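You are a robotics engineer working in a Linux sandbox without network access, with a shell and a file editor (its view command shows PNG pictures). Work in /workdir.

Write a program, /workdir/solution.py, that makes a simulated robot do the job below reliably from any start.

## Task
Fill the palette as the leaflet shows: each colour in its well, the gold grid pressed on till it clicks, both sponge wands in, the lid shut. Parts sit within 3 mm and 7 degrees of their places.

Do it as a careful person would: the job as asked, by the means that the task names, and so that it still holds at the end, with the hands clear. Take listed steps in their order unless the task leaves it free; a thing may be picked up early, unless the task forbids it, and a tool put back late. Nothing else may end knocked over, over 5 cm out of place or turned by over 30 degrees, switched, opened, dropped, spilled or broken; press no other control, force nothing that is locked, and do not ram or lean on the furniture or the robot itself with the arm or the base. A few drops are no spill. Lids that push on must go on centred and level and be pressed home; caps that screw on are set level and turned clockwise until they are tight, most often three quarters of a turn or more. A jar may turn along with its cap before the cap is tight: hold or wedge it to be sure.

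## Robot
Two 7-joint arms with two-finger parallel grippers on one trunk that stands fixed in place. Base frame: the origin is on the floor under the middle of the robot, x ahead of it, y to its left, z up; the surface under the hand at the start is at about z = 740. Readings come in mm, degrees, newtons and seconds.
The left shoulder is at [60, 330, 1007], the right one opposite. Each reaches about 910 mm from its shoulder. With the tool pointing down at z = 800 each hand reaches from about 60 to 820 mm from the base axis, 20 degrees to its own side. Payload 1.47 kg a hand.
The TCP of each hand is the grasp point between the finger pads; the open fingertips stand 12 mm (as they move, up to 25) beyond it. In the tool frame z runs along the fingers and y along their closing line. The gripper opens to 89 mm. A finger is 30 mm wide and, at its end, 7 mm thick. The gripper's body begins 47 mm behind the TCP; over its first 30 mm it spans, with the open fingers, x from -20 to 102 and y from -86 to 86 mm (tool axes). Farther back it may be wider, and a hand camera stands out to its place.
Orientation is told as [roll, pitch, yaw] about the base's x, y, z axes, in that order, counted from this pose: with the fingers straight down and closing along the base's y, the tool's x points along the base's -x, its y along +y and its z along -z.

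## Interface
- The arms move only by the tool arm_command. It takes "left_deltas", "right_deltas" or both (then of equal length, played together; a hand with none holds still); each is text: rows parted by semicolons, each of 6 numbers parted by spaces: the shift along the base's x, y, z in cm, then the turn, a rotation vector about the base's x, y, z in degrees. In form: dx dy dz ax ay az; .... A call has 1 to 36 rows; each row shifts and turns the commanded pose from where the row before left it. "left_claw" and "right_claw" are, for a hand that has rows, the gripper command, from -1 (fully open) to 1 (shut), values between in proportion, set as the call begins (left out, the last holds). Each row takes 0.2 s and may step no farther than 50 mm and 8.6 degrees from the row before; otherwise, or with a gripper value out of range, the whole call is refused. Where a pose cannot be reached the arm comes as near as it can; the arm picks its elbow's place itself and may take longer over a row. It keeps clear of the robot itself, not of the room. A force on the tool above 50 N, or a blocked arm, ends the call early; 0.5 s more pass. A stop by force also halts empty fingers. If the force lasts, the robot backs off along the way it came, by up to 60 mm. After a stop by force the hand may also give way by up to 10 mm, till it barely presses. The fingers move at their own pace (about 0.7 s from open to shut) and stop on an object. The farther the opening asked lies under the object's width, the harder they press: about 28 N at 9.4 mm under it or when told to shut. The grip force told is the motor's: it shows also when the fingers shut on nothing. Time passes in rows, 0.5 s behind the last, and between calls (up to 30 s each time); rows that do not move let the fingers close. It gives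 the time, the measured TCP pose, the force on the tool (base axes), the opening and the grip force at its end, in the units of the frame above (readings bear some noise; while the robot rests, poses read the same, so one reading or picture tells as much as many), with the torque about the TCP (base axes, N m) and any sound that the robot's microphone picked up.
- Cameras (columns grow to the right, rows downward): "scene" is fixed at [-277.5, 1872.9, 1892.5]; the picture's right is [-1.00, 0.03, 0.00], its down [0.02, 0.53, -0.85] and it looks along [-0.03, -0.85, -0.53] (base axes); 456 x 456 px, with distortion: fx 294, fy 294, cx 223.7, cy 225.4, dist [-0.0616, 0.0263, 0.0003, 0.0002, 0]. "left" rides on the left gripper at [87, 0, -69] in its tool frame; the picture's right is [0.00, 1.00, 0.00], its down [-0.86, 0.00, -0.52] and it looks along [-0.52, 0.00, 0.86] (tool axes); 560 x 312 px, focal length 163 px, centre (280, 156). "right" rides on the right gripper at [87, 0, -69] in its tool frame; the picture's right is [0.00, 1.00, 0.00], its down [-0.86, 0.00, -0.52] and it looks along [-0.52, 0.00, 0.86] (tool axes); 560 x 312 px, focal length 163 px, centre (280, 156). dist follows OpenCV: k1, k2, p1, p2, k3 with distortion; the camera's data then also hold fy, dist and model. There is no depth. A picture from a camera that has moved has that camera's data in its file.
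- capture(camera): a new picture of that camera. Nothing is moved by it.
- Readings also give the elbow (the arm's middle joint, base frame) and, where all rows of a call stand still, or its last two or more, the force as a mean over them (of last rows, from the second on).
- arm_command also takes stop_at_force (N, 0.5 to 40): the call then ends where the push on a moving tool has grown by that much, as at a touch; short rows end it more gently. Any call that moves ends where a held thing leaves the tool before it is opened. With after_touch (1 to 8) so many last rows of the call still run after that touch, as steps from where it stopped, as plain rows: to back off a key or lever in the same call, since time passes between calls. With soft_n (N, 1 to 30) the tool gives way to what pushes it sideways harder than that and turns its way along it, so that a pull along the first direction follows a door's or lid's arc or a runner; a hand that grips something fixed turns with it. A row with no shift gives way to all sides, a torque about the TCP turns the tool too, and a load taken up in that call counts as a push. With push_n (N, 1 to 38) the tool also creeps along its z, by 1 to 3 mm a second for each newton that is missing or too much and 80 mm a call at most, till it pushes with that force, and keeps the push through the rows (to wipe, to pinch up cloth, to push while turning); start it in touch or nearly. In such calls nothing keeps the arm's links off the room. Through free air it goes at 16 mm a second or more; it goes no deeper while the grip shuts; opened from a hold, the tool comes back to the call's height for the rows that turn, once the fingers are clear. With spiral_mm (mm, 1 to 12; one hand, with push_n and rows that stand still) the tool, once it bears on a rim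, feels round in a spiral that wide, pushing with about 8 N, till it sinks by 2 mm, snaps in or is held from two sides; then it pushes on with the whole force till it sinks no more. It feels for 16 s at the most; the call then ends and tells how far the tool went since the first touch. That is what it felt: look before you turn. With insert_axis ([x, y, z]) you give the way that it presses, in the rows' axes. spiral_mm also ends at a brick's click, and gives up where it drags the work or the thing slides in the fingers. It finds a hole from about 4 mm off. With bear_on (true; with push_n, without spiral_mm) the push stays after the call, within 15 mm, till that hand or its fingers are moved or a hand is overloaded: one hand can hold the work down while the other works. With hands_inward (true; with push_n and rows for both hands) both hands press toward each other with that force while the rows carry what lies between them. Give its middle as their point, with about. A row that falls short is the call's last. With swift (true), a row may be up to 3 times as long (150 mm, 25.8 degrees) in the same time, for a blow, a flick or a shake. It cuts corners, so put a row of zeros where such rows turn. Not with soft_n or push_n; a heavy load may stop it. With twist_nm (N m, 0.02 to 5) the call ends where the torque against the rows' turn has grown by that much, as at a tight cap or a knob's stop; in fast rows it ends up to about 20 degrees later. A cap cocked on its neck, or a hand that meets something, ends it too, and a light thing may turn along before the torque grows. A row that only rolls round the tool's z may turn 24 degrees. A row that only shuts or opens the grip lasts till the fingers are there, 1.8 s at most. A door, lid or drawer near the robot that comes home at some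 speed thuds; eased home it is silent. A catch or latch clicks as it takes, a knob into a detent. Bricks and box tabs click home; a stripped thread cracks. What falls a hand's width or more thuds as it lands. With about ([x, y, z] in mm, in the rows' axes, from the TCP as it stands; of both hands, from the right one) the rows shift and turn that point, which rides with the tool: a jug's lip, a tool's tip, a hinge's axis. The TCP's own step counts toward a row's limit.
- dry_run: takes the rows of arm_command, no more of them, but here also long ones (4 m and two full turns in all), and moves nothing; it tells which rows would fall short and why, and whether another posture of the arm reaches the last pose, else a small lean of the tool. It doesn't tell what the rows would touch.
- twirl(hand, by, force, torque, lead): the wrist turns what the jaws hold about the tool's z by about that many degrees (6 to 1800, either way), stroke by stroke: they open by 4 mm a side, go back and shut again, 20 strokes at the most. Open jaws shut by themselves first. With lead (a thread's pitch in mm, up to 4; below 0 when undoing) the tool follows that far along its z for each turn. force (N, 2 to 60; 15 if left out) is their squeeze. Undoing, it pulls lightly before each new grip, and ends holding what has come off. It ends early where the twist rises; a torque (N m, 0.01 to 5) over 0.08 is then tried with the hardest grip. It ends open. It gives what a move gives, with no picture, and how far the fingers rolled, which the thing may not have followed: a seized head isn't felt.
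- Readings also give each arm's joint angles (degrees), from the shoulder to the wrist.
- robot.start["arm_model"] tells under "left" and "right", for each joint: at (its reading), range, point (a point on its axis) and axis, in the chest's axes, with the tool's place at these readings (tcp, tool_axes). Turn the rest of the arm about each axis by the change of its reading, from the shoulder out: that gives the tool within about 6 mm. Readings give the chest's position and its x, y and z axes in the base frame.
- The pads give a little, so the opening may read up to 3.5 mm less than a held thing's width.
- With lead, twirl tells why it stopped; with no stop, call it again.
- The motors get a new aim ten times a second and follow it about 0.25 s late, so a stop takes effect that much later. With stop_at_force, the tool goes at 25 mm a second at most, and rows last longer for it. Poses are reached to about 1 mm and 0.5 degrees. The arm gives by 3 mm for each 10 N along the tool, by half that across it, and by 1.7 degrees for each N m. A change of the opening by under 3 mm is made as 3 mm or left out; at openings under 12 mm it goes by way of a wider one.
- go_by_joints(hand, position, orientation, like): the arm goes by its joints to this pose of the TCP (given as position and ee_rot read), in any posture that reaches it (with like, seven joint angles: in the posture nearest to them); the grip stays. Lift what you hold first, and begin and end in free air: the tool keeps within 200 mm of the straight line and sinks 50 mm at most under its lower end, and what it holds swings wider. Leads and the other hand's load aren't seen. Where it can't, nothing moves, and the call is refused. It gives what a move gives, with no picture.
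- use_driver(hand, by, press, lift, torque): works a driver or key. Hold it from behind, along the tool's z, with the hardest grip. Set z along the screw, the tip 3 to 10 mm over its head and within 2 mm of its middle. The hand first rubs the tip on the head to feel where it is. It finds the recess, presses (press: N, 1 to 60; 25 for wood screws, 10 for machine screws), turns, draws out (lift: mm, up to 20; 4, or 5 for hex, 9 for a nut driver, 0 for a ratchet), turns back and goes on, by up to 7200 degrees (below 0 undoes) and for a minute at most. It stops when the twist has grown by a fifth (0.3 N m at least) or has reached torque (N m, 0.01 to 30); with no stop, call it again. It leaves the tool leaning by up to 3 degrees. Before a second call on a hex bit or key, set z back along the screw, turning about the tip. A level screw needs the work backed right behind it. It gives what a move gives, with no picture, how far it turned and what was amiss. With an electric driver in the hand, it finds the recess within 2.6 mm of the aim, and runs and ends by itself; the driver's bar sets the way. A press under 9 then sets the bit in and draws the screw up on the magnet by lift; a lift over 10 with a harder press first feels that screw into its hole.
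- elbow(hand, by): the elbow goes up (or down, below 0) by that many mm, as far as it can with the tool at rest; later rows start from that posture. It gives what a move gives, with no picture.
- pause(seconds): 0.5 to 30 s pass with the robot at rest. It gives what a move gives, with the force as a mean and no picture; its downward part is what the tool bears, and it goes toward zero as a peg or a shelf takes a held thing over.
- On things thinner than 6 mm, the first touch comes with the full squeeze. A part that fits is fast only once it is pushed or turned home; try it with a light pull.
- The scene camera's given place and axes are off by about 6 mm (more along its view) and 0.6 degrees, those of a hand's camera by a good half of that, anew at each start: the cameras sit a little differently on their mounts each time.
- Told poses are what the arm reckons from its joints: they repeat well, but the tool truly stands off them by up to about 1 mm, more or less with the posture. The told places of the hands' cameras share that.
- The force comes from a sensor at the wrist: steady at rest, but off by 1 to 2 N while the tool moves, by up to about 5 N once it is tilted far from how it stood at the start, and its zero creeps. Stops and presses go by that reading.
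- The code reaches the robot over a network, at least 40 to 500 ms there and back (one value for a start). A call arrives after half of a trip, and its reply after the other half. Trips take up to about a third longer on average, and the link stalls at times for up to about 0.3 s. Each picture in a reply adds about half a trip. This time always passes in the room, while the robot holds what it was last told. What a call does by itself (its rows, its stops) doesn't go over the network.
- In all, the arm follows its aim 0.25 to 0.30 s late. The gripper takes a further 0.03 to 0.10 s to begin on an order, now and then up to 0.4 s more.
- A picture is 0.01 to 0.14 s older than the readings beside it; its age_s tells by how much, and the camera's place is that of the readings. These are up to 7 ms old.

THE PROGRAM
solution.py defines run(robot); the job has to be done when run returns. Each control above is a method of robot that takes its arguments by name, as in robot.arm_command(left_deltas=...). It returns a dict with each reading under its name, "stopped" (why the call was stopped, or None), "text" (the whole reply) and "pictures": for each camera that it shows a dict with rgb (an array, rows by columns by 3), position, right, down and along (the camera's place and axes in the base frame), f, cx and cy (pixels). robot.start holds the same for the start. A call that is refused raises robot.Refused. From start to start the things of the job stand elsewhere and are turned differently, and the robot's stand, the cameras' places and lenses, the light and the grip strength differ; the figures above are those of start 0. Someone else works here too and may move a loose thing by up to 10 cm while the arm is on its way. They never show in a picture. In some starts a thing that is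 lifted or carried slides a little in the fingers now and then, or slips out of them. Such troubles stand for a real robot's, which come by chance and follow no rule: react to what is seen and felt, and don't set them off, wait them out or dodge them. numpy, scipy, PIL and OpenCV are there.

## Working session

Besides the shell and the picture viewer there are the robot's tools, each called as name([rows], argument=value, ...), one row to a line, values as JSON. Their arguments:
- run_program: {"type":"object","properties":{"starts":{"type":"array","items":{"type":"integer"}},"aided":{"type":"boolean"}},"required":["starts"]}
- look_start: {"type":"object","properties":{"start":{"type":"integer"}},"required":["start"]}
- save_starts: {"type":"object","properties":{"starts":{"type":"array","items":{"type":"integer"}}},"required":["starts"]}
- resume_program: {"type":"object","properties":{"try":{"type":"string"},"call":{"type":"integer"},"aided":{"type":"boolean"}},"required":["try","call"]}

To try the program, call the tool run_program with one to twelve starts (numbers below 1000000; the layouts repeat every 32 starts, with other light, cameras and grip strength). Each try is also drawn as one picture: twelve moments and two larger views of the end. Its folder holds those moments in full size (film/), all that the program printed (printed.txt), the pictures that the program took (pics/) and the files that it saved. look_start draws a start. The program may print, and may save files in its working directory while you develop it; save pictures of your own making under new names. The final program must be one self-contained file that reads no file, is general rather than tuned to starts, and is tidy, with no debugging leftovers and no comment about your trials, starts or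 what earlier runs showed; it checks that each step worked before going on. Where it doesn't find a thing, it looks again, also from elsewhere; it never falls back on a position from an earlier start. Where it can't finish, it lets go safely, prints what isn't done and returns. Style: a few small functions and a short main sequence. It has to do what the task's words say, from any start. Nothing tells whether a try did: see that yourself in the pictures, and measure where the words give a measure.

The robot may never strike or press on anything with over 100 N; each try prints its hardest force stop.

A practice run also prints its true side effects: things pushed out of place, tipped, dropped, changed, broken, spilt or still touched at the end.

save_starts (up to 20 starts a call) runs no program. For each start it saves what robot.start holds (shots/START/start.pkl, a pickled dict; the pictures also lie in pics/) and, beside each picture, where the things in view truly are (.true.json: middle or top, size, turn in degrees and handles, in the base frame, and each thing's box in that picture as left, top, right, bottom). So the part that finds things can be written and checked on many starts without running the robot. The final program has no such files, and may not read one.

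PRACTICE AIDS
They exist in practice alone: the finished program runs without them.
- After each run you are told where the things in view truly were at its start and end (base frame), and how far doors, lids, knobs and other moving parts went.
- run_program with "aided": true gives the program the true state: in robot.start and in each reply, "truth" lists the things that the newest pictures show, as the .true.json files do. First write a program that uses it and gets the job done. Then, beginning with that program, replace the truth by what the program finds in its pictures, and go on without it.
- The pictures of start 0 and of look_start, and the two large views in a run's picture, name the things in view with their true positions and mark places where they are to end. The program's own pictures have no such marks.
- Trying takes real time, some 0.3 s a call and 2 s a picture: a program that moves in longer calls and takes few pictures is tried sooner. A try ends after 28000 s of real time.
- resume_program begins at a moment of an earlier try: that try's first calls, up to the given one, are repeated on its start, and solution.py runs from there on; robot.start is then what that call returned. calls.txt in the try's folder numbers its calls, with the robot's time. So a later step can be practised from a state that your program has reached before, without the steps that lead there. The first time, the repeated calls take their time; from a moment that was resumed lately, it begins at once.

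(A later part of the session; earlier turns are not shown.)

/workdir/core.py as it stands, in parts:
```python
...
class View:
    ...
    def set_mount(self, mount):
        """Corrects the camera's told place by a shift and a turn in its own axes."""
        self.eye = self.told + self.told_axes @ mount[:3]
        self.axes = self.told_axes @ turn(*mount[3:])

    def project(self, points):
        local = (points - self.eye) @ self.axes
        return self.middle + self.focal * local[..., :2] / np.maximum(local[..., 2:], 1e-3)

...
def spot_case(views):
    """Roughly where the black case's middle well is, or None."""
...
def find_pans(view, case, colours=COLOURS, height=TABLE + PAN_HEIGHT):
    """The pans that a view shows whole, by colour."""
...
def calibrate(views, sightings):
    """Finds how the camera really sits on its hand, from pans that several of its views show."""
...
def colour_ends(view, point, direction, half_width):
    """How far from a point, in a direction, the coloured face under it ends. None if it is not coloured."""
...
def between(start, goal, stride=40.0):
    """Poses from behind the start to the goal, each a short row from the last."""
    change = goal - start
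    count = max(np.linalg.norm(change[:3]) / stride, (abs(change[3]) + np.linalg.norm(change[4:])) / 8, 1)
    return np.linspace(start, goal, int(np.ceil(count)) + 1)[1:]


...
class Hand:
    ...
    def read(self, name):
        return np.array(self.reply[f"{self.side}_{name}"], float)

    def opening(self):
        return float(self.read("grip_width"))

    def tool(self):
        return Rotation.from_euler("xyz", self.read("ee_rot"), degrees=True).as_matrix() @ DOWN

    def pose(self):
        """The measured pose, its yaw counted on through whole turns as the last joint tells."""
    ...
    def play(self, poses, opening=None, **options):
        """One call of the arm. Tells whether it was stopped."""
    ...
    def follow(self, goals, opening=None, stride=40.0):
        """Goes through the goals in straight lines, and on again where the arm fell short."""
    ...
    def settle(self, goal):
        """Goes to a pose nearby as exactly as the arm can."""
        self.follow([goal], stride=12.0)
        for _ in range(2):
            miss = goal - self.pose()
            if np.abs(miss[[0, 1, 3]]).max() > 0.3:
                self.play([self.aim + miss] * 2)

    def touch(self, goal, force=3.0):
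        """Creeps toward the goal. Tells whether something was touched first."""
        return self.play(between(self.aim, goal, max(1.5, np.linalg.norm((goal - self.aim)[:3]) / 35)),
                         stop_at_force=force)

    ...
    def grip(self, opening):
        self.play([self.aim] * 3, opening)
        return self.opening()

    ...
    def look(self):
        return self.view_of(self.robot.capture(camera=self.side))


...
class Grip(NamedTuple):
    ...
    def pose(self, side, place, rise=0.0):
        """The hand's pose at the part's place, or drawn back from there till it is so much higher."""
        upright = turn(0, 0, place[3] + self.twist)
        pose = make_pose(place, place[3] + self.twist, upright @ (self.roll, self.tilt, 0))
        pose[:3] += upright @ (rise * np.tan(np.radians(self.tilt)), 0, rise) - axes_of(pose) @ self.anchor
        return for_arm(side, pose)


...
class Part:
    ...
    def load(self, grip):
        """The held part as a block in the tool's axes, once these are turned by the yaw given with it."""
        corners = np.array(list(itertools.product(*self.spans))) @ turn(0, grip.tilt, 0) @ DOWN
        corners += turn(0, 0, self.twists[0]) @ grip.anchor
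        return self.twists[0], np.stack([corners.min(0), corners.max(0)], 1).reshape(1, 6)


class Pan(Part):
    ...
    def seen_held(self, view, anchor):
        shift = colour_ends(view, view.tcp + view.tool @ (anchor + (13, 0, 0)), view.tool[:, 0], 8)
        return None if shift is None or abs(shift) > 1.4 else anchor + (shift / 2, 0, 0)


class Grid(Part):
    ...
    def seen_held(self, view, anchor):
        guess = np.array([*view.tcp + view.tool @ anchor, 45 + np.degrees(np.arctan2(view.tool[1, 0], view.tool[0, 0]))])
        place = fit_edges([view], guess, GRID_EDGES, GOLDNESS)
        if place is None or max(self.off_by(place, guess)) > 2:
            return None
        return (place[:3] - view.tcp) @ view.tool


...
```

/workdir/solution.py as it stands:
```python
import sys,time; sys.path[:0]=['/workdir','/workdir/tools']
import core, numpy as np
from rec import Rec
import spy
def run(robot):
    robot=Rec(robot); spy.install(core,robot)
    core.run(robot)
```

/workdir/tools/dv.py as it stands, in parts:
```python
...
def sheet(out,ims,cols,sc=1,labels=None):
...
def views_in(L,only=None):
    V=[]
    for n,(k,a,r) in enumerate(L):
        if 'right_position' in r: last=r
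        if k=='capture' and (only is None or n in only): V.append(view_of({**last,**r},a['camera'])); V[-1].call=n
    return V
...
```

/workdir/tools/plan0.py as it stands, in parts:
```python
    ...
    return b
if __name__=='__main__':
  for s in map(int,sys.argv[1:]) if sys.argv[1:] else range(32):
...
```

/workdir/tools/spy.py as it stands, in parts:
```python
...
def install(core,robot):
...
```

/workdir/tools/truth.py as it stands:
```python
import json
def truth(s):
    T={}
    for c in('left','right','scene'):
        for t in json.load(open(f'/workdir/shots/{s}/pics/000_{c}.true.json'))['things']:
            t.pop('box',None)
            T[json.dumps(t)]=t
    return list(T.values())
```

```bash
cd /workdir; cat > tools/t16.py <<'E'
from dv import *
L=load('/workdir/runs/017_start1/log.pkl'); V=views_in(L)
print([(v.call,v.side,v.tcp.round().astype(int).tolist()) for v in V][10:])
ims=[];lab=[]
for v in V:
    if v.call in map(int,sys.argv[1:]):
        c=v.project(np.array([640,-120,758.])).astype(int); x0=np.clip(c[0]-110,0,340);y0=np.clip(c[1]-60,0,192)
        ims.append(v.rgb[y0:y0+120,x0:x0+220]*1.5);lab.append(v.call)
sheet('/workdir/view/a.png',ims,2,3,lab)
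E
python tools/t16.py 194; grep -c . runs/017_start1/calls.txt; tail -n 75 runs/017_start1/trace.txt | cut -c1-200 | grep -v "take\|recover\|PRINT" | head -50
```

```text
[(24, 'right', [494, 14, 804]), (31, 'right', [627, -83, 790]), (37, 'right', [626, -82, 814]), (39, 'right', [647, -291, 802]), (46, 'right', [625, -121, 789]), (52, 'right', [626, -120, 811]), (54, 'right', [628, -403, 803]), (61, 'right', [625, -159, 789]), (69, 'right', [625, -158, 811]), (71, 'right', [410, 32, 803]), (78, 'right', [587, -82, 790]), (86, 'right', [588, -82, 813]), (88, 'right', [385, -48, 803]), (95, 'right', [587, -119, 789]), (102, 'right', [587, -121, 811]), (104, 'right', [442, 133, 802]), (111, 'right', [589, -158, 790]), (117, 'right', [588, -159, 812]), (120, 'right', [392, -366, 802]), (127, 'right', [550, -82, 788]), (133, 'right', [551, -82, 814]), (136, 'left', [544, 150, 803]), (143, 'left', [551, -120, 790]), (151, 'left', [549, -121, 814]), (153, 'left', [416, -173, 803]), (160, 'left', [550, -159, 790]), (168, 'left', [447, -144, 803]), (175, 'left', [549, -158, 790]), (181, 'left', [549, -160, 813]), (184, 'right', [587, -122, 830]), (187, 'left', [670, 126, 801]), (194, 'left', [570, -101, 793]), (232, 'right', [587, -120, 830]), (234, 'right', [446, 53, 802]), (241, 'right', [569, -140, 793]), (277, 'right', [588, -121, 830]), (279, 'right', [446, 53, 801]), (286, 'right', [568, -138, 792]), (322, 'right', [589, -120, 831]), (324, 'right', [447, 53, 803]), (331, 'right', [569, -139, 794]), (365, 'right', [587, -120, 830]), (367, 'right', [446, 54, 802]), (374, 'right', [569, -139, 793]), (390, 'right', [568, -139, 814]), (399, 'right', [588, -120, 830]), (402, 'right', [588, -120, 830]), (405, 'right', [588, -119, 830]), (408, 'right', [587, -120, 830]), (411, 'right',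 [588, -120, 830]), (414, 'right', [588, -119, 830]), (417, 'right', [588, -120, 830])]
417
# > sight . right gold grid@[588.3, -120.1, 761.0, -0.1] [588.3, -120.1, 761.0, -0.1] 2.50
# < sight [587.7, -119.7, 761.0, 0.0]  cpu 0.1
# < seat None  cpu 0.2
# > press . 0 31.00 21.00 30.00
391 arm_command right 7 {'right_claw': 0.3} 751.0 [588.4, -120.3, 819.9] [0.1, 0.0, -0.5] F [0.2, 0.5, 0.0] w 31.2 J [13, 29, 9, 104, -6, 48, -154] E [240, -278, 1238]  
392 arm_command right 4 {} 752.8 [588.0, -120.4, 794.2] [0.1, 0.0, -0.5] F [0.5, 0.3, 0.0] w 31.2 J [13, 32, 9, 104, -7, 45, -153] E [250, -276, 1230]  
393 arm_command right 2 {} 754.2 [588.0, -120.4, 794.3] [0.1, 0.0, 0.0] F [0.2, 0.3, -0.1] w 31.2 J [13, 32, 9, 104, -7, 45, -154] E [250, -276, 1230]  
394 arm_command right 9 {'stop_at_force': 3.0} 757.0 [588.3, -120.4, 786.2] [0.0, 0.0, 0.0] F [0.2, 0.4, 0.6] w 31.2 J [13, 32, 9, 104, -7, 44, -154] E [254, -275, 1226] stopped in row 9 (right hand):
395 arm_command right 16 {'push_n': 30.0} 761.2 [589.4, -118.5, 784.4] [-0.3, -0.5, -0.1] F [-11.6, -4.2, 28.5] w 28.4 J [14, 33, 9, 104, -8, 43, -153] E [255, -274, 1225]  snap
396 arm_command right 4 {} 762.7 [587.6, -120.2, 792.7] [0.0, -0.3, -0.2] F [0.2, 0.2, -0.2] w 30.4 J [13, 32, 10, 105, -7, 44, -153] E [250, -277, 1230] stopped in row 3 (right hand): the held thing 
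397 arm_command right 4 {} 764.5 [587.6, -120.3, 820.2] [0.1, -0.3, -0.2] F [0.2, 0.7, -0.2] w 30.4 J [12, 29, 10, 104, -7, 48, -154] E [240, -281, 1239]  
398 arm_command right 2 {} 765.9 [587.8, -120.3, 830.1] [0.0, 0.1, -0.2] F [0.3, 0.4, 0.0] w 30.4 J [12, 28, 11, 103, -7, 49, -154] E [237, -282, 1241]  
# > remeasure . (.)
# < remeasure None [587.7, -120.0, 752.0, 0.1] cpu 0.0
400 arm_command right 2 {} 768.0 [588.1, -120.2, 831.2] [0.0, 0.1, -0.2] F [0.2, 0.6, -0.2] w 30.4 J [12, 28, 11, 103, -7, 50, -154] E [237, -282, 1241]  
401 arm_command right 2 {} 769.4 [588.0, -120.2, 829.8] [0.0, 0.1, 0.3] F [0.2, 0.5, -0.1] w 30.4 J [12, 28, 11, 103, -7, 50, -154] E [237, -282, 1241]  
# > remeasure . (.)
# < remeasure None [587.5, -119.9, 752.0, 0.1] cpu 0.0
403 arm_command right 2 {} 771.5 [588.1, -120.3, 831.2] [0.0, 0.1, 0.3] F [0.3, 0.5, -0.1] w 30.4 J [12, 28, 11, 103, -7, 50, -154] E [237, -282, 1241]  
404 arm_command right 2 {} 772.9 [587.9, -119.2, 829.7] [0.0, 0.1, 0.3] F [0.1, 0.5, 0.0] w 30.4 J [12, 28, 11, 103, -7, 50, -154] E [238, -282, 1241]  
# > remeasure . (.)
# < remeasure None [587.4, -120.2, 752.0, 0.0] cpu 0.0
406 arm_command right 2 {} 775.2 [586.8, -119.5, 830.8] [0.0, 0.1, 0.3] F [0.1, 0.4, -0.1] w 30.4 J [12, 28, 11, 103, -7, 50, -154] E [236, -282, 1242]  
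407 arm_command right 2 {} 776.6 [587.0, -120.4, 829.7] [0.0, 0.1, -0.2] F [0.3, 0.7, -0.1] w 30.4 J [12, 28, 11, 103, -7, 49, -154] E [237, -282, 1242]  
# > remeasure . (.)
# < remeasure None [587.7, -120.1, 752.0, 0.1] cpu 0.0
409 arm_command right 2 {} 778.6 [587.2, -120.3, 831.0] [0.0, 0.1, -0.2] F [0.4, 0.5, 0.0] w 30.4 J [12, 28, 11, 103, -7, 50, -154] E [236, -282, 1242]  
410 arm_command right 2 {} 780.0 [588.2, -120.2, 829.6] [0.0, 0.1, -0.2] F [0.3, 0.4, -0.1] w 30.4 J [12, 28, 11, 103, -7, 50, -154] E [238, -282, 1241]  
# > remeasure . (.)
# < remeasure None [587.6, -119.7, 752.0, 0.1] cpu 0.0
412 arm_command right 2 {} 782.0 [588.0, -120.1, 831.1] [0.0, 0.1, -0.2] F [0.1, 0.4, -0.2] w 30.4 J [12, 28, 11, 103, -7, 50, -154] E [237, -282, 1241]  
413 arm_command right 2 {} 783.5 [587.6, -119.2, 829.9] [0.1, -0.4, 0.3] F [0.3, 0.5, -0.2] w 30.4 J [12, 28, 11, 104, -7, 49, -154] E [236, -282, 1242]  
# > remeasure . (.)
# < remeasure None [587.7, -120.2, 752.0, 0.0] cpu 0.0
415 arm_command right 2 {} 785.5 [587.8, -119.1, 831.0] [0.1, -0.4, 0.3] F [0.2, 0.6, -0.2] w 30.4 J [12, 28, 11, 104, -7, 49, -154] E [236, -282, 1242]  
416 arm_command right 2 {} 786.9 [588.0, -120.2, 829.9] [0.0, 0.1, 0.3] F [0.2, 0.4, -0.1] w 30.4 J [12, 28, 11, 103, -7, 50, -154] E [238, -282, 1241]  
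# > remeasure . (.)
# < remeasure None [587.5, -119.9, 752.0, 0.0] cpu 0.0
```

```bash
cd /workdir; python tools/t16.py 31 46 61 52 194 241 >/dev/null; awk '$1>=235 && $1<=390 && /stop_at_force/' runs/017_start1/trace.txt | cut -c1-140;  awk '$1>=380 && $1<=390' runs/017_start1/trace.txt | cut -c1-140
```

```text
236 arm_command right 14 {'stop_at_force': 5.0} 475.8 [447.2, 53.3, 768.0] [-0.1, -0.1, -44.8] F [0.3, 0.4, 0.2] w 46.8 J [46, 30, -1, 111, 
245 arm_command right 10 {'stop_at_force': 3.0} 490.6 [568.3, -140.0, 792.8] [0.0, 0.0, -45.0] F [0.2, 0.0, 0.3] w 40.7 J [26, 27, -6, 111, 
249 arm_command right 10 {'stop_at_force': 3.0} 496.5 [568.4, -139.0, 792.0] [0.0, 0.2, -45.3] F [-7.8, -1.2, 4.0] w 40.7 J [26, 28, -6, 111
253 arm_command right 10 {'stop_at_force': 3.0} 502.9 [566.7, -138.9, 788.4] [0.2, 0.1, -44.6] F [-0.2, -0.1, 0.9] w 40.7 J [26, 28, -6, 112
257 arm_command right 10 {'stop_at_force': 3.0} 508.6 [569.1, -137.4, 792.4] [-0.2, -0.1, -45.1] F [0.6, 0.1, 0.7] w 40.7 J [26, 28, -6, 110
261 arm_command right 10 {'stop_at_force': 3.0} 514.5 [568.7, -141.0, 792.2] [-0.1, -0.1, -44.6] F [0.5, 0.0, 0.6] w 40.7 J [25, 28, -5, 111
265 arm_command right 10 {'stop_at_force': 3.0} 520.4 [570.6, -139.6, 792.0] [0.0, -0.1, -45.1] F [-0.5, -0.2, 0.8] w 40.7 J [25, 28, -5, 11
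269 arm_command right 10 {'stop_at_force': 3.0} 526.7 [566.4, -139.2, 788.2] [-0.1, -0.1, -45.1] F [0.2, 0.2, 0.3] w 40.7 J [25, 28, -5, 111
273 arm_command right 25 {'stop_at_force': 3.0} 538.7 [446.0, 51.9, 769.0] [0.1, 0.3, -44.6] F [0.2, 0.1, 0.4] w 40.7 J [44, 30, 1, 111, 0, 
281 arm_command right 14 {'stop_at_force': 5.0} 558.6 [446.2, 53.3, 766.8] [0.0, -0.2, 135.1] F [0.4, 0.5, 0.2] w 47.2 J [71, 34, -28, 110, 
289 arm_command right 10 {'stop_at_force': 3.0} 571.5 [569.4, -139.7, 791.8] [-0.2, 0.0, 135.1] F [0.4, 0.4, 1.0] w 40.7 J [50, 32, -33, 110
293 arm_command right 10 {'stop_at_force': 3.0} 577.3 [570.4, -139.6, 791.9] [-0.1, -0.1, 134.7] F [-0.5, 0.5, 0.9] w 40.7 J [50, 32, -32, 1
297 arm_command right 10 {'stop_at_force': 3.0} 583.6 [567.4, -140.4, 787.1] [-0.2, 0.2, 134.7] F [0.1, 0.0, 0.5] w 40.7 J [50, 32, -32, 111
301 arm_command right 10 {'stop_at_force': 3.0} 589.4 [568.3, -138.4, 791.4] [-0.2, 0.2, 135.2] F [-4.9, -0.4, 0.9] w 40.7 J [50, 32, -32, 1
305 arm_command right 10 {'stop_at_force': 3.0} 595.0 [568.5, -141.8, 792.6] [0.4, -0.1, 135.1] F [-3.2, -0.2, 0.9] w 40.7 J [50, 32, -32, 1
310 arm_command right 10 {'stop_at_force': 3.0} 602.2 [568.5, -140.5, 791.6] [0.2, -0.1, 135.2] F [-3.7, 0.1, 0.8] w 40.7 J [50, 32, -32, 11
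314 arm_command right 10 {'stop_at_force': 3.0} 608.7 [566.5, -139.8, 786.8] [0.1, -0.4, 135.0] F [0.3, 0.1, 0.2] w 40.7 J [50, 32, -32, 110
318 arm_command right 25 {'stop_at_force': 3.0} 620.7 [447.2, 54.1, 768.1] [0.0, 0.0, 134.9] F [0.1, 0.2, 0.2] w 40.7 J [70, 34, -27, 110, 2
326 arm_command right 14 {'stop_at_force': 5.0} 640.7 [447.6, 53.9, 768.7] [0.1, -0.3, -45.5] F [0.1, 0.2, 0.1] w 47.2 J [42, 30, 3, 111, -3
335 arm_command right 10 {'stop_at_force': 3.0} 655.1 [568.7, -138.8, 793.2] [0.0, -0.3, -45.0] F [0.4, 0.2, 1.3] w 40.7 J [23, 27, -2, 111,
339 arm_command right 10 {'stop_at_force': 3.0} 661.0 [568.4, -139.2, 792.5] [-0.2, 0.3, -44.9] F [-3.1, 0.4, 0.2] w 40.7 J [22, 28, -2, 111
343 arm_command right 10 {'stop_at_force': 3.0} 667.3 [567.4, -139.3, 788.5] [0.3, -0.2, -45.3] F [0.2, 0.4, -0.3] w 40.7 J [22, 27, -2, 112
345 arm_command right 10 {'stop_at_force': 3.0} 670.1 [568.4, -138.1, 793.3] [0.1, 0.1, -45.3] F [0.3, 0.2, 0.4] w 40.7 J [22, 27, -2, 111, 
349 arm_command right 10 {'stop_at_force': 3.0} 676.0 [568.7, -140.2, 793.2] [0.3, -0.2, -45.4] F [-0.1, 0.3, 0.5] w 40.7 J [22, 27, -2, 111
353 arm_command right 10 {'stop_at_force': 3.0} 681.5 [570.4, -139.0, 793.6] [0.1, -0.2, -45.3] F [-0.4, 0.1, 0.5] w 40.7 J [22, 27, -2, 111
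357 arm_command right 10 {'stop_at_force': 3.0} 687.8 [566.3, -139.4, 788.3] [0.0, -0.1, -45.3] F [0.2, 0.4, 0.1] w 40.7 J [22, 28, -1, 112,
361 arm_command right 25 {'stop_at_force': 3.0} 700.0 [446.8, 52.7, 769.1] [0.2, 0.2, -44.9] F [-0.2, 0.4, 0.3] w 40.7 J [41, 30, 4, 111, -3
369 arm_command right 14 {'stop_at_force': 5.0} 715.5 [447.5, 53.4, 767.4] [-0.1, 0.0, -45.3] F [0.3, 0.4, -0.2] w 47.2 J [40, 31, 5, 111, -
378 arm_command right 10 {'stop_at_force': 3.0} 729.6 [568.3, -138.6, 791.9] [0.3, 0.2, -44.9] F [-0.8, 0.8, -0.7] w 40.7 J [20, 27, 0, 111,
382 arm_command right 10 {'stop_at_force': 3.0} 735.5 [568.3, -138.4, 791.4] [-0.1, -0.1, -44.9] F [-2.5, 0.7, 0.1] w 40.7 J [21, 28, 0, 111
386 arm_command right 10 {'stop_at_force': 3.0} 742.7 [568.3, -139.0, 781.1] [0.0, 0.4, -44.9] F [0.3, 0.4, 0.3] w 40.7 J [20, 29, 0, 111, 0
380 arm_command right 2 {} 732.4 [568.5, -138.4, 792.2] [-0.3, 0.1, -45.0] F [-6.1, 0.3, 0.4] w 40.7 J [21, 28, 0, 110, 0, 42, -114] E [231,
381 arm_command right 2 {} 733.8 [569.5, -138.2, 792.0] [-0.3, 0.1, -45.0] F [-7.0, 0.0, -0.5] w 40.7 J [21, 28, 0, 110, 0, 42, -114] E [231
382 arm_command right 10 {'stop_at_force': 3.0} 735.5 [568.3, -138.4, 791.4] [-0.1, -0.1, -44.9] F [-2.5, 0.7, 0.1] w 40.7 J [21, 28, 0, 111
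383 arm_command right 2 {} 736.9 [568.4, -138.4, 791.9] [-0.2, 0.0, -44.9] F [-2.7, 0.1, -1.0] w 40.7 J [21, 28, 0, 111, 0, 42, -114] E [230
384 arm_command right 2 {} 738.3 [568.1, -138.5, 793.9] [0.2, -0.3, -45.4] F [0.2, 0.3, -0.4] w 40.7 J [21, 27, 0, 111, 0, 41, -114] E [228,
385 arm_command right 2 {} 739.7 [566.8, -139.0, 792.1] [0.0, 0.4, -44.9] F [0.4, 0.4, -0.4] w 40.7 J [20, 27, 0, 111, 0, 42, -115] E [230, 
386 arm_command right 10 {'stop_at_force': 3.0} 742.7 [568.3, -139.0, 781.1] [0.0, 0.4, -44.9] F [0.3, 0.4, 0.3] w 40.7 J [20, 29, 0, 111, 0
387 arm_command right 3 {'right_claw': -0.05} 744.5 [568.3, -138.9, 781.0] [-0.3, 0.0, -44.9] F [0.3, 0.4, -0.1] w 46.1 J [20, 29, 0, 111, 0
388 arm_command right 4 {} 746.2 [568.0, -138.8, 814.5] [-0.3, 0.0, -44.9] F [0.2, 0.6, -0.3] w 46.1 J [20, 25, 0, 110, 0, 45, -114] E [221,
389 arm_command right 3 {'right_claw': -0.05} 747.8 [568.0, -138.8, 814.4] [-0.3, 0.0, -44.9] F [0.1, 0.5, -0.2] w 46.1 J [20, 25, 0, 110, 0
390 capture right taken
```

View /workdir/view/a.png

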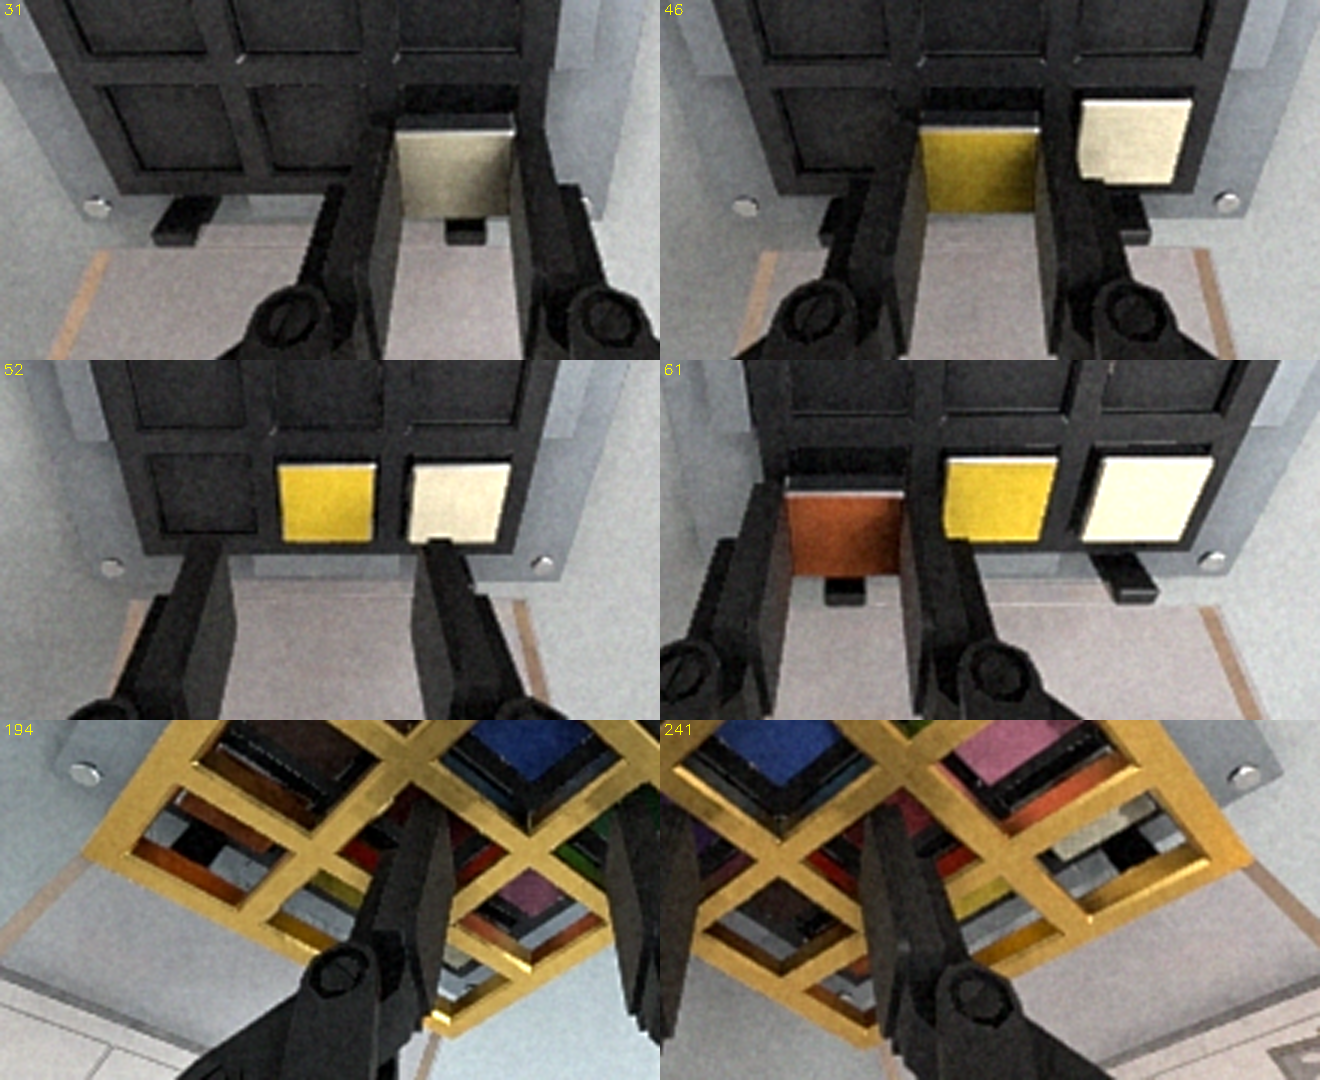

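```bash
cd /workdir; ls -l --time-style=full-iso runs/017_start1/pics | awk '{print $7,$9}' | grep png | awk 'NR%6==1' | cut -c1-8,19-; ls -l --time-style=full-iso runs/017_start1 | awk '{print $7,$9}' | cut -c1-8,19-; head -5 runs/017_start1/calls.txt | cut -c1-200; for r in runs/016* runs/013*; do ls -l --time-style=full-iso $r | grep -E "solution.py|film.png" | awk '{print $7,$9}' | cut -c1-8,19- | tr '\n' ' '; echo $r; done; grep -E "cpu" runs/017_start1/trace.txt | grep -E "survey|< take|< seat|lay_aside" | sed 's/.*< \([a-z_]*\).*cpu/\1/' | tr '\n' ' '
```

```text
00:00:00 000_left.png
00:00:00 012_left.png
00:00:00 028_right.png
00:00:00 067_right.png
00:00:00 109_right.png
00:00:00 145_right.png
00:00:00 183_left.png
00:00:00 220_right.png
00:00:00 319_right.png
00:00:00 412_right.png
00:00:00 454_right.png
 
00:00:00 calls.txt
00:57:10 film
00:00:00 film.png
00:56:44 log.pkl
00:56:44 pics
00:56:45 printed.txt
00:37:26 solution.py
00:56:45 trace.txt
1 7.9 s arm_command
2 9.7 s arm_command
3 10.2 s capture
4 15.8 s arm_command
5 16.2 s capture
00:00:00 film.png 23:58:03 solution.py runs/016_start0
00:00:00 film.png 23:58:35 solution.py runs/016_start11
00:00:00 film.png 23:58:33 solution.py runs/016_start21
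00:00:00 film.png 23:58:03 solution.py runs/016_start28
00:00:00 film.png 23:58:04 solution.py runs/016_start47
00:00:00 film.png 23:58:03 solution.py runs/016_start8
00:00:00 film.png 23:36:39 solution.py runs/013_start1
survey 7.5 take 0.4 seat 0.3 take 0.4 seat 0.3 take 0.4 seat 0.3 take 0.4 seat 0.2 take 0.3 seat 0.2 take 0.3 seat 0.2 take 0.3 seat 0.2 take 0.3 seat 0.2 take 0.3 lay_aside 0.2 take 0.3 seat 0.1 take 0.2 lay_aside 0.1 take 0.2 lay_aside 0.1 take 0.2 lay_aside 0.1 take 0.2 lay_aside 0.1 take 0.2 seat 0.2 
```

```bash
cd /workdir; cat > tools/rec.py <<'E'
"""dev proxy: logs every call, pickles replies for offline replay; can replay the first calls of a log"""
import pickle,time,numpy as np
class Rec:
    def __init__(s,robot,name='log.pkl',replay=None,upto=0):
        s._r=robot; s.Refused=robot.Refused; s.f=open(name,'wb'); s.n=0; s.t=open('trace.txt','w')
        s.old=load(f'/workdir/runs/{replay}/log.pkl')[:upto+1] if replay else []
        s.start=s.old[0][2] if replay else robot.start; s.upto=upto; s.last=None
        pickle.dump(('start',{},s.start),s.f)
    def __getattr__(s,k):
        def call(**a):
            if s.n<s.upto:
                k0,a0,r=s.old[s.n+1]
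                assert k0==k,(s.n+1,k0,k)
            else: r=getattr(s._r,k)(**a)
            s.n+=1; s.last=r
            pickle.dump((k,a,r),s.f); s.f.flush()
            h=a.get('hand') or a.get('camera') or ('left' if 'left_deltas' in a else 'right')
            if h+'_position' in r:
                n=len(a.get(h+'_deltas','').split(';'))
                o=' '.join(f"{x.replace('stop_at_force','saf').split('_')[-1]}={round(y,2)}" for x,y in a.items() if isinstance(y,(int,float)))
                c=lambda v:str(v).replace(' ','')
                print(s.n,k[:3],h[0],n,o,r['clock'],c(r[h+'_position']),c(r[h+'_ee_rot']),'F'+c(r[h+'_contact_force']),'w',r[h+'_grip_width'],(r['stopped'] or '').replace('stopped in row','STOP')[:70],r.get('heard',''),'| J'+c([round(v) for v in r[h+'_joint angles']]),file=s.t,flush=True)
            else: print(s.n,k,h,r.get('text','')[:200].replace('\n',' '),file=s.t,flush=True)
            return r
        return call
def load(f):
    out=[]
    with open(f,'rb') as h:
        while True:
            try: out.append(pickle.load(h))
            except (EOFError,pickle.UnpicklingError): return out
E
python - <<'E'
import sys; sys.path[:0]=['/workdir/tools']
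from rec import load
L=load('/workdir/runs/017_start1/log.pkl')
for n in (198,249,396): print(L[n][2]['stopped'])
print(L[395][2]['text'][:600])
E
cat > solution.py <<'E'
import sys,time; sys.path[:0]=['/workdir','/workdir/tools']
import core, numpy as np
from core import *
from rec import Rec
import spy
def run(robot):
    robot=Rec(robot,replay='017_start1',upto=194); spy.install(core,robot)
    old=core.lower_home
    def lower(bench,hand,part,grip):
        if part is not bench.grid: return old(bench,hand,part,grip)
        g=part.goal(bench.case)-(0.5,0,0,0); z0=grip.pose(hand.side,g)
        def P(x,y,yaw,rise): return grip.pose(hand.side,g+(x,y,0,yaw),rise)
        def show(t): print(t,(hand.pose()-z0).round(1)[:4],hand.read('contact_force'),hand.read('torque'),bool(hand.reply['stopped']),[t['centre'] for t in hand.reply['truth'] if 'case' in t['name']])
        for dy,yaw in ((0,0),(.8,0),(-.8,0),(1.6,0),(-1.6,0),(0,.8),(0,-.8),(2.4,0),(-2.4,0),(0,0)):
            print('try',dy,yaw)
            hand.follow([P(-3,dy,yaw,14)],stride=6)
            hand.settle(P(-3,dy,yaw,9.5))
            hand.play(between(hand.aim,P(3,dy,yaw,9.5),0.6),stop_at_force=2.0); show(' side')
            goal=P(0,dy,yaw,-2.5); goal[0]=hand.pose()[0]+0.5
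            hand.touch(goal,5.0); show(' down')
            hand.follow([hand.aim+(0,0,max(0,z0[2]+9.5-hand.aim[2]),0,0,0)],stride=3)
        raise SystemExit
    core.lower_home=lower
    try: core.run(robot)
    except SystemExit: pass
E
```

```text
stopped in row 3 (left hand): the force on the tool changed by as much as was asked; the commanded pose now lies on the row's line, as far along as the tool got
stopped in row 4 (right hand): the force on the tool changed by as much as was asked; the commanded pose now lies on the row's line, as far along as the tool got
stopped in row 3 (right hand): the held thing left the tool; the commanded pose is now the measured one
clock: 761.2
left_position: [339.0, 480.5, 1020.1]
left_ee_rot: [0.1, -0.2, 108.1]
left_contact_force: [-0.1, -0.6, -0.2]
left_mean force: [-0.18, -0.73, -0.27]
left_torque: [0.08, -0.03, -0.01]
left_grip_width: 47.2
left_gripper_force: 0.1
left_joint angles: [-17.5, -32.0, -8.5, 137.1, -4.9, 74.7, -95.4]
left_elbow: [-48.0, 303.9, 1283.1]
right_position: [589.4, -118.5, 784.4]
right_ee_rot: [-0.3, -0.5, -0.1]
right_contact_force: [-11.6, -4.2, 28.5]
right_mean force: [-11.26, -4.13, 26.6]
right_torque: [-0.32, 0.29, 0.03]
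right_grip_width: 28.4
right_gripper_force: 5.2
right_joint angles: [13
```

resume_program(try="017_start1", call=194, aided=true)

```text
start 1: the program ran to its end; ended at 536 s after 68 calls; force stops 0; side effects: palette grid is still touched; picture: runs/018_start1/film.png
truly, at the start (base frame, mm): cream colour pan middle [493.0, 14.0, 744.0], turned -87.0 degrees; yellow colour pan middle [645.0, -290.0, 744.0], turned 35.0 degrees; orange colour pan middle [628.0, -402.0, 744.0], turned -3.0 degrees; pink colour pan middle [409.0, 33.0, 744.0], turned -93.0 degrees; red colour pan middle [384.0, -47.0, 744.0], turned 28.0 degrees; brown colour pan middle [440.0, 133.0, 744.0], turned -131.0 degrees; green colour pan middle [392.0, -366.0, 744.0], turned -16.0 degrees; blue colour pan middle [543.0, 153.0, 744.0], turned 144.0 degrees; purple colour pan middle [416.0, -171.0, 744.0], turned 66.0 degrees; sponge wand middle [494.0, -336.0, 755.0], turned -149.0 degrees; sponge wand middle [531.0, -314.0, 755.0], turned -149.0 degrees; gold grid middle [687.0, 107.0, 744.0], turned 90.0 degrees; serum bottle middle [526.0, 250.0, 778.0], turned -84.0 degrees; balm stick middle [396.0, 250.0, 771.0], turned -84.0 degrees; cream jar middle [461.0, 250.0, 760.0], turned -84.0 degrees; palette lid middle [681.0, -120.0, 839.0], turned to 112.0 degrees (shut 0.0, open 112.0)
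truly, at the end (base frame, mm): cream colour pan middle [625.0, -82.0, 752.0], turned -90.0 degrees; yellow colour pan middle [624.0, -120.0, 752.0], turned 90.0 degrees; orange colour pan middle [625.0, -158.0, 752.0], turned 90.0 degrees; pink colour pan middle [587.0, -82.0, 752.0], turned -90.0 degrees; red colour pan middle [586.0, -120.0, 752.0], turned 90.0 degrees; brown colour pan middle [587.0, -158.0, 752.0], turned -91.0 degrees; green colour pan middle [548.0, -82.0, 752.0], turned 0.0 degrees; blue colour pan middle [549.0, -120.0, 752.0], turned 90.0 degrees; purple colour pan middle [548.0, -158.0, 752.0], turned 90.0 degrees; sponge wand middle [494.0, -336.0, 755.0], turned -149.0 degrees; sponge wand middle [531.0, -314.0, 755.0], turned -149.0 degrees; gold grid middle [587.0, -120.0, 766.0], turned 90.0 degrees; palette case middle [573.0, -120.0, 754.0], turned -90.0 degrees; palette lid middle [682.0, -120.0, 839.0], turned to 112.0 degrees (shut 0.0, open 112.0); applicator rest middle [512.0, -325.0, 748.0], turned -59.0 degrees; leaflet middle [880.0, -199.0, 873.0], turned -89.0 degrees
truly, parts that move: palette lid turns from 0 (shut) to 112 (open) degrees: 112 at the start, 112 to 112 on the way, 112 at the end
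[160] the purple pan has moved in the fingers
try 0 0
 side [-1.   0.5  9.8  0.2] [-0.3 -0.1 -0.7] [ 0.01 -0.01 -0.01] True [[573.0, -120.0, 754.0]]
 down [-0.5 -0.6 -0.2 -0.2] [-0.6 -0.4  0. ] [ 0.06 -0.04  0.  ] True [[573.0, -120.0, 754.0]]
try 0.8 0
 side [-0.9  0.8  8.6  0.3] [-0.8 -0.1 -0.6] [-0.01  0.01 -0.06] True [[573.0, -120.0, 754.0]]
 down [-0.8  1.1  5.8  0.1] [-0.3 -0.1 -0.8] [ 0.02  0.   -0.02] True [[573.0, -119.0, 754.0]]
try -0.8 0
 side [-0.4 -0.5  8.9 -0.1] [-0.8 -0.6 -1. ] [ 0.07  0.05 -0.07] True [[573.0, -119.0, 754.0]]
 down [-0.6 -0.7  3.5 -0. ] [-1.5 -0.3 -0.8] [ 0.12  0.01 -0.07] True [[573.0, -119.0, 754.0]]
try 1.6 0
 side [-0.3  2.4  9.1 -0.3] [-0.3 -0.3 -0.7] [ 0.04 -0.04  0.  ] True [[573.0, -119.0, 754.0]]
 down [-0.4  0.5  2.8  0.1] [-0.7 -0.5 -0.7] [ 0.1   0.   -0.03] True [[573.0, -119.0, 754.0]]
try -1.6 0
 side [-0.5 -1.6  9.2 -0.1] [-0.8 -0.5 -1.1] [ 0.04 -0.03 -0.05] True [[573.0, -119.0, 754.0]]
 down [-0.7 -1.3 -0.1 -0. ] [-0.9 -0.7 -0.1] [ 0.05  0.   -0.1 ] True [[573.0, -120.0, 754.0]]
try 0 0.8
 side [-1.4 -0.3  8.9  0.8] [-1.  -0.7 -0.7] [ 0.07  0.01 -0.08] True [[573.0, -120.0, 754.0]]
 down [-1.5 -0.4  6.5  0.9] [-1.1 -0.7  0.2] [ 0.13 -0.02 -0.07] True [[573.0, -120.0, 754.0]]
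try 0 -0.8
 side [-0.5 -0.2  9.  -0.6] [-0.9 -0.6 -0.7] [ 0.06 -0.05 -0.01] True [[573.0, -120.0, 754.0]]
 down [-0.5  0.4 -0.2 -0.8] [-0.5 -0.9 -0.2] [0.04 0.06 0.04] True [[573.0, -120.0, 754.0]]
try 2.4 0
 side [-0.4  2.8  9.3 -0.3] [-0.9 -0.4 -0.6] [ 0.02  0.01 -0.04] True [[573.0, -120.0, 754.0]]
 down [-0.7  1.5  3.3 -0.1] [-1.6 -0.4 -0.8] [ 0.1   0.04 -0.1 ] True [[573.0, -120.0, 754.0]]
try -2.4 0
 side [-0.3 -1.8  9.  -0.2] [-1.  -0.2 -0.4] [ 0.06 -0.02 -0.05] True [[573.0, -120.0, 754.0]]
 down [-0.5 -3.5  3.   0.1] [-0.7 -0.8  0.2] [ 0.08 -0.03 -0.02] True [[573.0, -120.0, 754.0]]
try 0 0
 side [-0.7  0.1  9.  -0. ] [-1.   0.  -0.5] [ 0.03  0.03 -0.06] True [[573.0, -120.0, 754.0]]
 down [-0.6 -0.6  0.7 -0. ] [-1.3 -0.3 -0.6] [ 0.1  -0.01 -0.05] True [[573.0, -120.0, 754.0]]
```

```bash
cd /workdir; python - <<'E'
s=open('solution.py').read()
a=s.index("        for dy,yaw in"); b=s.index("        raise SystemExit")
s=s[:a]+'''        for dy,yaw,side in ((2.4,0,1),(-2.8,0,1),(1.6,.8,1),(0,-1.2,1),(1.5,0,0),(-2,0.5,0),(0,0,0)):
            print('try',dy,yaw,side)
            hand.follow([P(-2.5,dy,yaw,14)],stride=6)
            hand.follow([P(-2.5,dy,yaw,9.5)])
            if side: hand.play(between(hand.aim,P(3,dy,yaw,9.5),0.6),stop_at_force=2.0); show(' side')
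            for k in range(3):
                t=hand.reply['clock']
                hand.play([hand.aim]*3,push_n=6.0,spiral_mm=4.0); show(' spiral'); print('  ',round(hand.reply['clock']-t,1),hand.opening(),hand.reply['stopped'],hand.reply['text'].split('chest')[-1][-260:].split(']]')[-1].replace('\\n',' ')[:200])
                if hand.pose()[2]<z0[2]+1.5: break
            hand.follow([hand.aim+(0,0,max(0,z0[2]+9.5-hand.aim[2]),0,0,0)],stride=3)
            print('  held',part.seen_held(hand.look(),grip.anchor),grip.anchor)
'''+s[b:]
s=s.replace("spy.install(core,robot)","spy.install(core,robot); np.set_printoptions(precision=1,suppress=True)")
open('solution.py','w').write(s)
E
```

```text
(no output)
```

resume_program(try="017_start1", call=194, aided=true)

```text
start 1: the program ran to its end; ended at 518 s after 41 calls; force stops 0; side effects: palette grid is still touched; picture: runs/019_start1/film.png
truly, at the start (base frame, mm): cream colour pan middle [493.0, 14.0, 744.0], turned -87.0 degrees; yellow colour pan middle [645.0, -290.0, 744.0], turned 35.0 degrees; orange colour pan middle [628.0, -402.0, 744.0], turned -3.0 degrees; pink colour pan middle [409.0, 33.0, 744.0], turned -93.0 degrees; red colour pan middle [384.0, -47.0, 744.0], turned 28.0 degrees; brown colour pan middle [440.0, 133.0, 744.0], turned -131.0 degrees; green colour pan middle [392.0, -366.0, 744.0], turned -16.0 degrees; blue colour pan middle [543.0, 153.0, 744.0], turned 144.0 degrees; purple colour pan middle [416.0, -171.0, 744.0], turned 66.0 degrees; sponge wand middle [494.0, -336.0, 755.0], turned -149.0 degrees; sponge wand middle [531.0, -314.0, 755.0], turned -149.0 degrees; gold grid middle [687.0, 107.0, 744.0], turned 90.0 degrees; serum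 bottle middle [526.0, 250.0, 778.0], turned -84.0 degrees; balm stick middle [396.0, 250.0, 771.0], turned -84.0 degrees; cream jar middle [461.0, 250.0, 760.0], turned -84.0 degrees; palette lid middle [681.0, -120.0, 839.0], turned to 112.0 degrees (shut 0.0, open 112.0)
truly, at the end (base frame, mm): cream colour pan middle [624.0, -82.0, 752.0], turned -89.0 degrees; yellow colour pan middle [624.0, -120.0, 752.0], turned 91.0 degrees; orange colour pan middle [625.0, -158.0, 752.0], turned 90.0 degrees; pink colour pan middle [586.0, -82.0, 752.0], turned -89.0 degrees; red colour pan middle [586.0, -120.0, 752.0], turned 91.0 degrees; brown colour pan middle [586.0, -158.0, 752.0], turned -90.0 degrees; green colour pan middle [548.0, -82.0, 752.0], turned 0.0 degrees; blue colour pan middle [548.0, -121.0, 752.0], turned 90.0 degrees; purple colour pan middle [548.0, -158.0, 752.0], turned 90.0 degrees; sponge wand middle [494.0, -336.0, 755.0], turned -149.0 degrees; sponge wand middle [531.0, -314.0, 755.0], turned -149.0 degrees; gold grid middle [586.0, -120.0, 766.0], turned 90.0 degrees; palette case middle [573.0, -120.0, 754.0], turned -90.0 degrees; palette lid middle [681.0, -119.0, 839.0], turned to 112.0 degrees (shut 0.0, open 112.0); applicator rest middle [512.0, -325.0, 748.0], turned -59.0 degrees; leaflet middle [880.0, -199.0, 873.0], turned -89.0 degrees
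truly, parts that move: palette lid turns from 0 (shut) to 112 (open) degrees: 112 at the start, 112 to 112 on the way, 112 at the end
held from two sides; the commanded pose is now the measured one  stopped in row 3 (left hand): it sank and bears again, or is held from two sides; the commanded pose is now the measured one
  held [  0.1 -28.   19.7] [  0.4 -27.4  19.7]
try 1.6 0.8 1
 side [-1.2  1.   8.8  0.6] [-0.8 -0.5 -0.8] [ 0.   0.  -0.1] True [[573.0, -120.0, 754.0]]
 spiral [-0.8  0.8 -0.2 -0.2] [-0.1 -2.   0.5] [ 0.1 -0.  -0. ] True [[573.0, -119.0, 754.0]]
   7.1 40.7 stopped in row 3 (left hand): it sank and bears again, or is held from two sides; the commanded pose is now the measured one  stopped in row 3 (left hand): it sank and bears again, or is held from two sides; the commanded pose is now the measured one
  held [  0.4 -27.2  19.7] [  0.4 -27.4  19.7]
try 0 -1.2 1
 side [-0.8 -0.2  8.8 -1.1] [-1.1 -0.8 -0.8] [ 0.1 -0.1  0. ] True [[573.0, -119.0, 754.0]]
 spiral [-1.6 -0.7 -0.5  0.1] [-0.3  0.1  1.2] [ 0.1 -0.   0. ] True [[572.0, -120.0, 754.0]]
   5.4 40.7 stopped in row 3 (left hand): it sank and bears again, or is held from two sides; the commanded pose is now the measured one  stopped in row 3 (left hand): it sank and bears again, or is held from two sides; the commanded pose is now the measured one
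  held [  0.1 -27.6  19.7] [  0.4 -27.4  19.7]
try 1.5 0 0
 spiral [-1.3 -0.1 -0.4  0.1] [-0.4 -0.5  0.6] [ 0.1 -0.1 -0. ] True [[572.0, -120.0, 754.0]]
   4.5 40.7 stopped in row 3 (left hand): it sank and bears again, or is held from two sides; the commanded pose is now the measured one  stopped in row 3 (left hand): it sank and bears again, or is held from two sides; the commanded pose is now the measured one
  held [ -0.  -27.8  19.7] [  0.4 -27.4  19.7]
try -2 0.5 0
 spiral [-1.1 -1.5 -0.6  0.1] [-0.3  0.2  0.7] [ 0. -0.  0.] True [[573.0, -121.0, 754.0]]
   7.4 40.7 stopped in row 3 (left hand): it sank and bears again, or is held from two sides; the commanded pose is now the measured one  stopped in row 3 (left hand): it sank and bears again, or is held from two sides; the commanded pose is now the measured one
  held [  0.2 -27.4  19.7] [  0.4 -27.4  19.7]
try 0 0 0
 spiral [-1.2 -1.  -0.5  0.2] [-0.6  0.   0.5] [ 0.  -0.1 -0. ] True [[573.0, -120.0, 754.0]]
   4.5 40.7 stopped in row 3 (left hand): it sank and bears again, or is held from two sides; the commanded pose is now the measured one  stopped in row 3 (left hand): it sank and bears again, or is held from two sides; the commanded pose is now the measured one
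  held [ -0.4 -27.6  19.7] [  0.4 -27.4  19.7]
```

```bash
cd /workdir; head -14 runs/019_start1/printed.txt | cut -c1-130
```

```text
[160] the purple pan has moved in the fingers
try 2.4 0 1
 side [-0.5  2.8  9.6 -0.2] [-0.9 -0.5 -0.9] [ 0.  -0.1  0. ] True [[573.0, -120.0, 754.0]]
 spiral [-1.2  0.  -0.1 -1.7] [ 5.3 -3.4  2.6] [-0.1 -0.1  0.5] False [[572.0, -120.0, 754.0]]
   18.2 40.7 None 
  held [  0.3 -27.9  19.7] [  0.4 -27.4  19.7]
try -2.8 0 1
 side [-1.3 -2.5 10.1  0.3] [-0.1 -0.5 -0.6] [ 0.1 -0.   0. ] True [[573.0, -121.0, 754.0]]
 spiral [-0.5  0.4 -0.  -0.1] [-0.6 -0.3  0.5] [ 0.1 -0.  -0. ] True [[573.0, -119.0, 754.0]]
   6.0 40.7 stopped in row 3 (left hand): it sank and bears again, or is held from two sides; the commanded pose is now the measur
  held [  0.1 -28.   19.7] [  0.4 -27.4  19.7]
try 1.6 0.8 1
 side [-1.2  1.   8.8  0.6] [-0.8 -0.5 -0.8] [ 0.   0.  -0.1] True [[573.0, -120.0, 754.0]]
 spiral [-0.8  0.8 -0.2 -0.2] [-0.1 -2.   0.5] [ 0.1 -0.  -0. ] True [[573.0, -119.0, 754.0]]
```

```bash
cd /workdir; cat > tools/t17.py <<'E'
from dv import *
import re
def mounts_of(L):
    V=views_in(L)[:10]; st=L[0][2]; case=spot_case(V); M={}
    for h in('left','right'):
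        own=[v for v in V if v.side==h]; M[h]=calibrate(own,[find_pans(v,case) for v in own])
    return M
if __name__=='__main__':
  for run in sys.argv[1:]:
    L=load(f'/workdir/runs/{run}/log.pkl'); M=mounts_of(L); print({h:m.round(1).tolist() for h,m in M.items()})
    V={v.call:v for v in views_in(L)}
    lines=open(f'/workdir/runs/{run}/trace.txt').read().split('\n'); ims=[];lab=[]
    for i,l in enumerate(lines):
        if l.startswith('# > seen_held') and 'pan' in l:
            n=int(lines[i-1].split()[0]); v=V[n]; v.set_mount(M[v.side]); anchor=np.array(eval(l[l.index('['):]))
            pt=v.tcp+v.tool@(anchor+(13,0,0)); sh=colour_ends(v,pt,v.tool[:,0],8)
            name=l.split()[3]; t=[t for t in v.truth if t['name'].startswith(name)]
            print(n,v.side,name,anchor,'shift %.2f'%sh,'true',((np.array(t[0]['centre'])+(0,0,4)-v.tcp)@v.tool).round(1) if t else None)
            c=v.project(pt).astype(int); im=cv2.resize(v.rgb[c[1]-20:c[1]+30,c[0]-35:c[0]+35]*1.5,None,fx=3,fy=3,interpolation=cv2.INTER_CUBIC)
            q=(v.project(pt)-c+(35,20)+.5)*3; cv2.circle(im,tuple(q.astype(int)),2,(255,0,0),-1); ims.append(im); lab.append(n)
  sheet('/workdir/view/a.png',ims,5,1,lab)
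E
python tools/t17.py 017_start1
```

```text
{'left': [0.2, 0.4, 0.2, 0.0, 0.1, 0.2], 'right': [2.2, -0.3, 4.7, -0.0, 0.0, 0.3]}
31 right cream [ 0.5  0.  21.7] shift 0.53 true [ 1.7 -0.1 22.2]
46 right yellow [-0.   0.  21.6] shift -0.06 true [ 2.  -0.4 21.1]
61 right orange [-0.4  0.  21.7] shift -0.95 true [ 0.1 -0.1 20.9]
78 right pink [ 0.   0.  21.6] shift 1.09 true [ 1.9  0.3 21.9]
95 right red [-0.3  0.  21.4] shift 0.19 true [ 1.5  0.3 21.6]
111 right brown [ 0.9  0.  22.1] shift -0.84 true [ 1.9  0.4 22. ]
127 right green [-0.1  0.  21.1] shift -1.09 true [ 0.9 -0.4 19.9]
143 left blue [-0.5  0.  22.3] shift -0.96 true [-0.3 -0.3 21.8]
160 left purple [ 0.1  0.  21.3] shift 1.42 true [ 1.6 -0.3 21.7]
175 left purple [-0.2  0.  21.3] shift 0.25 true [ 1.1  0.3 20.8]
```

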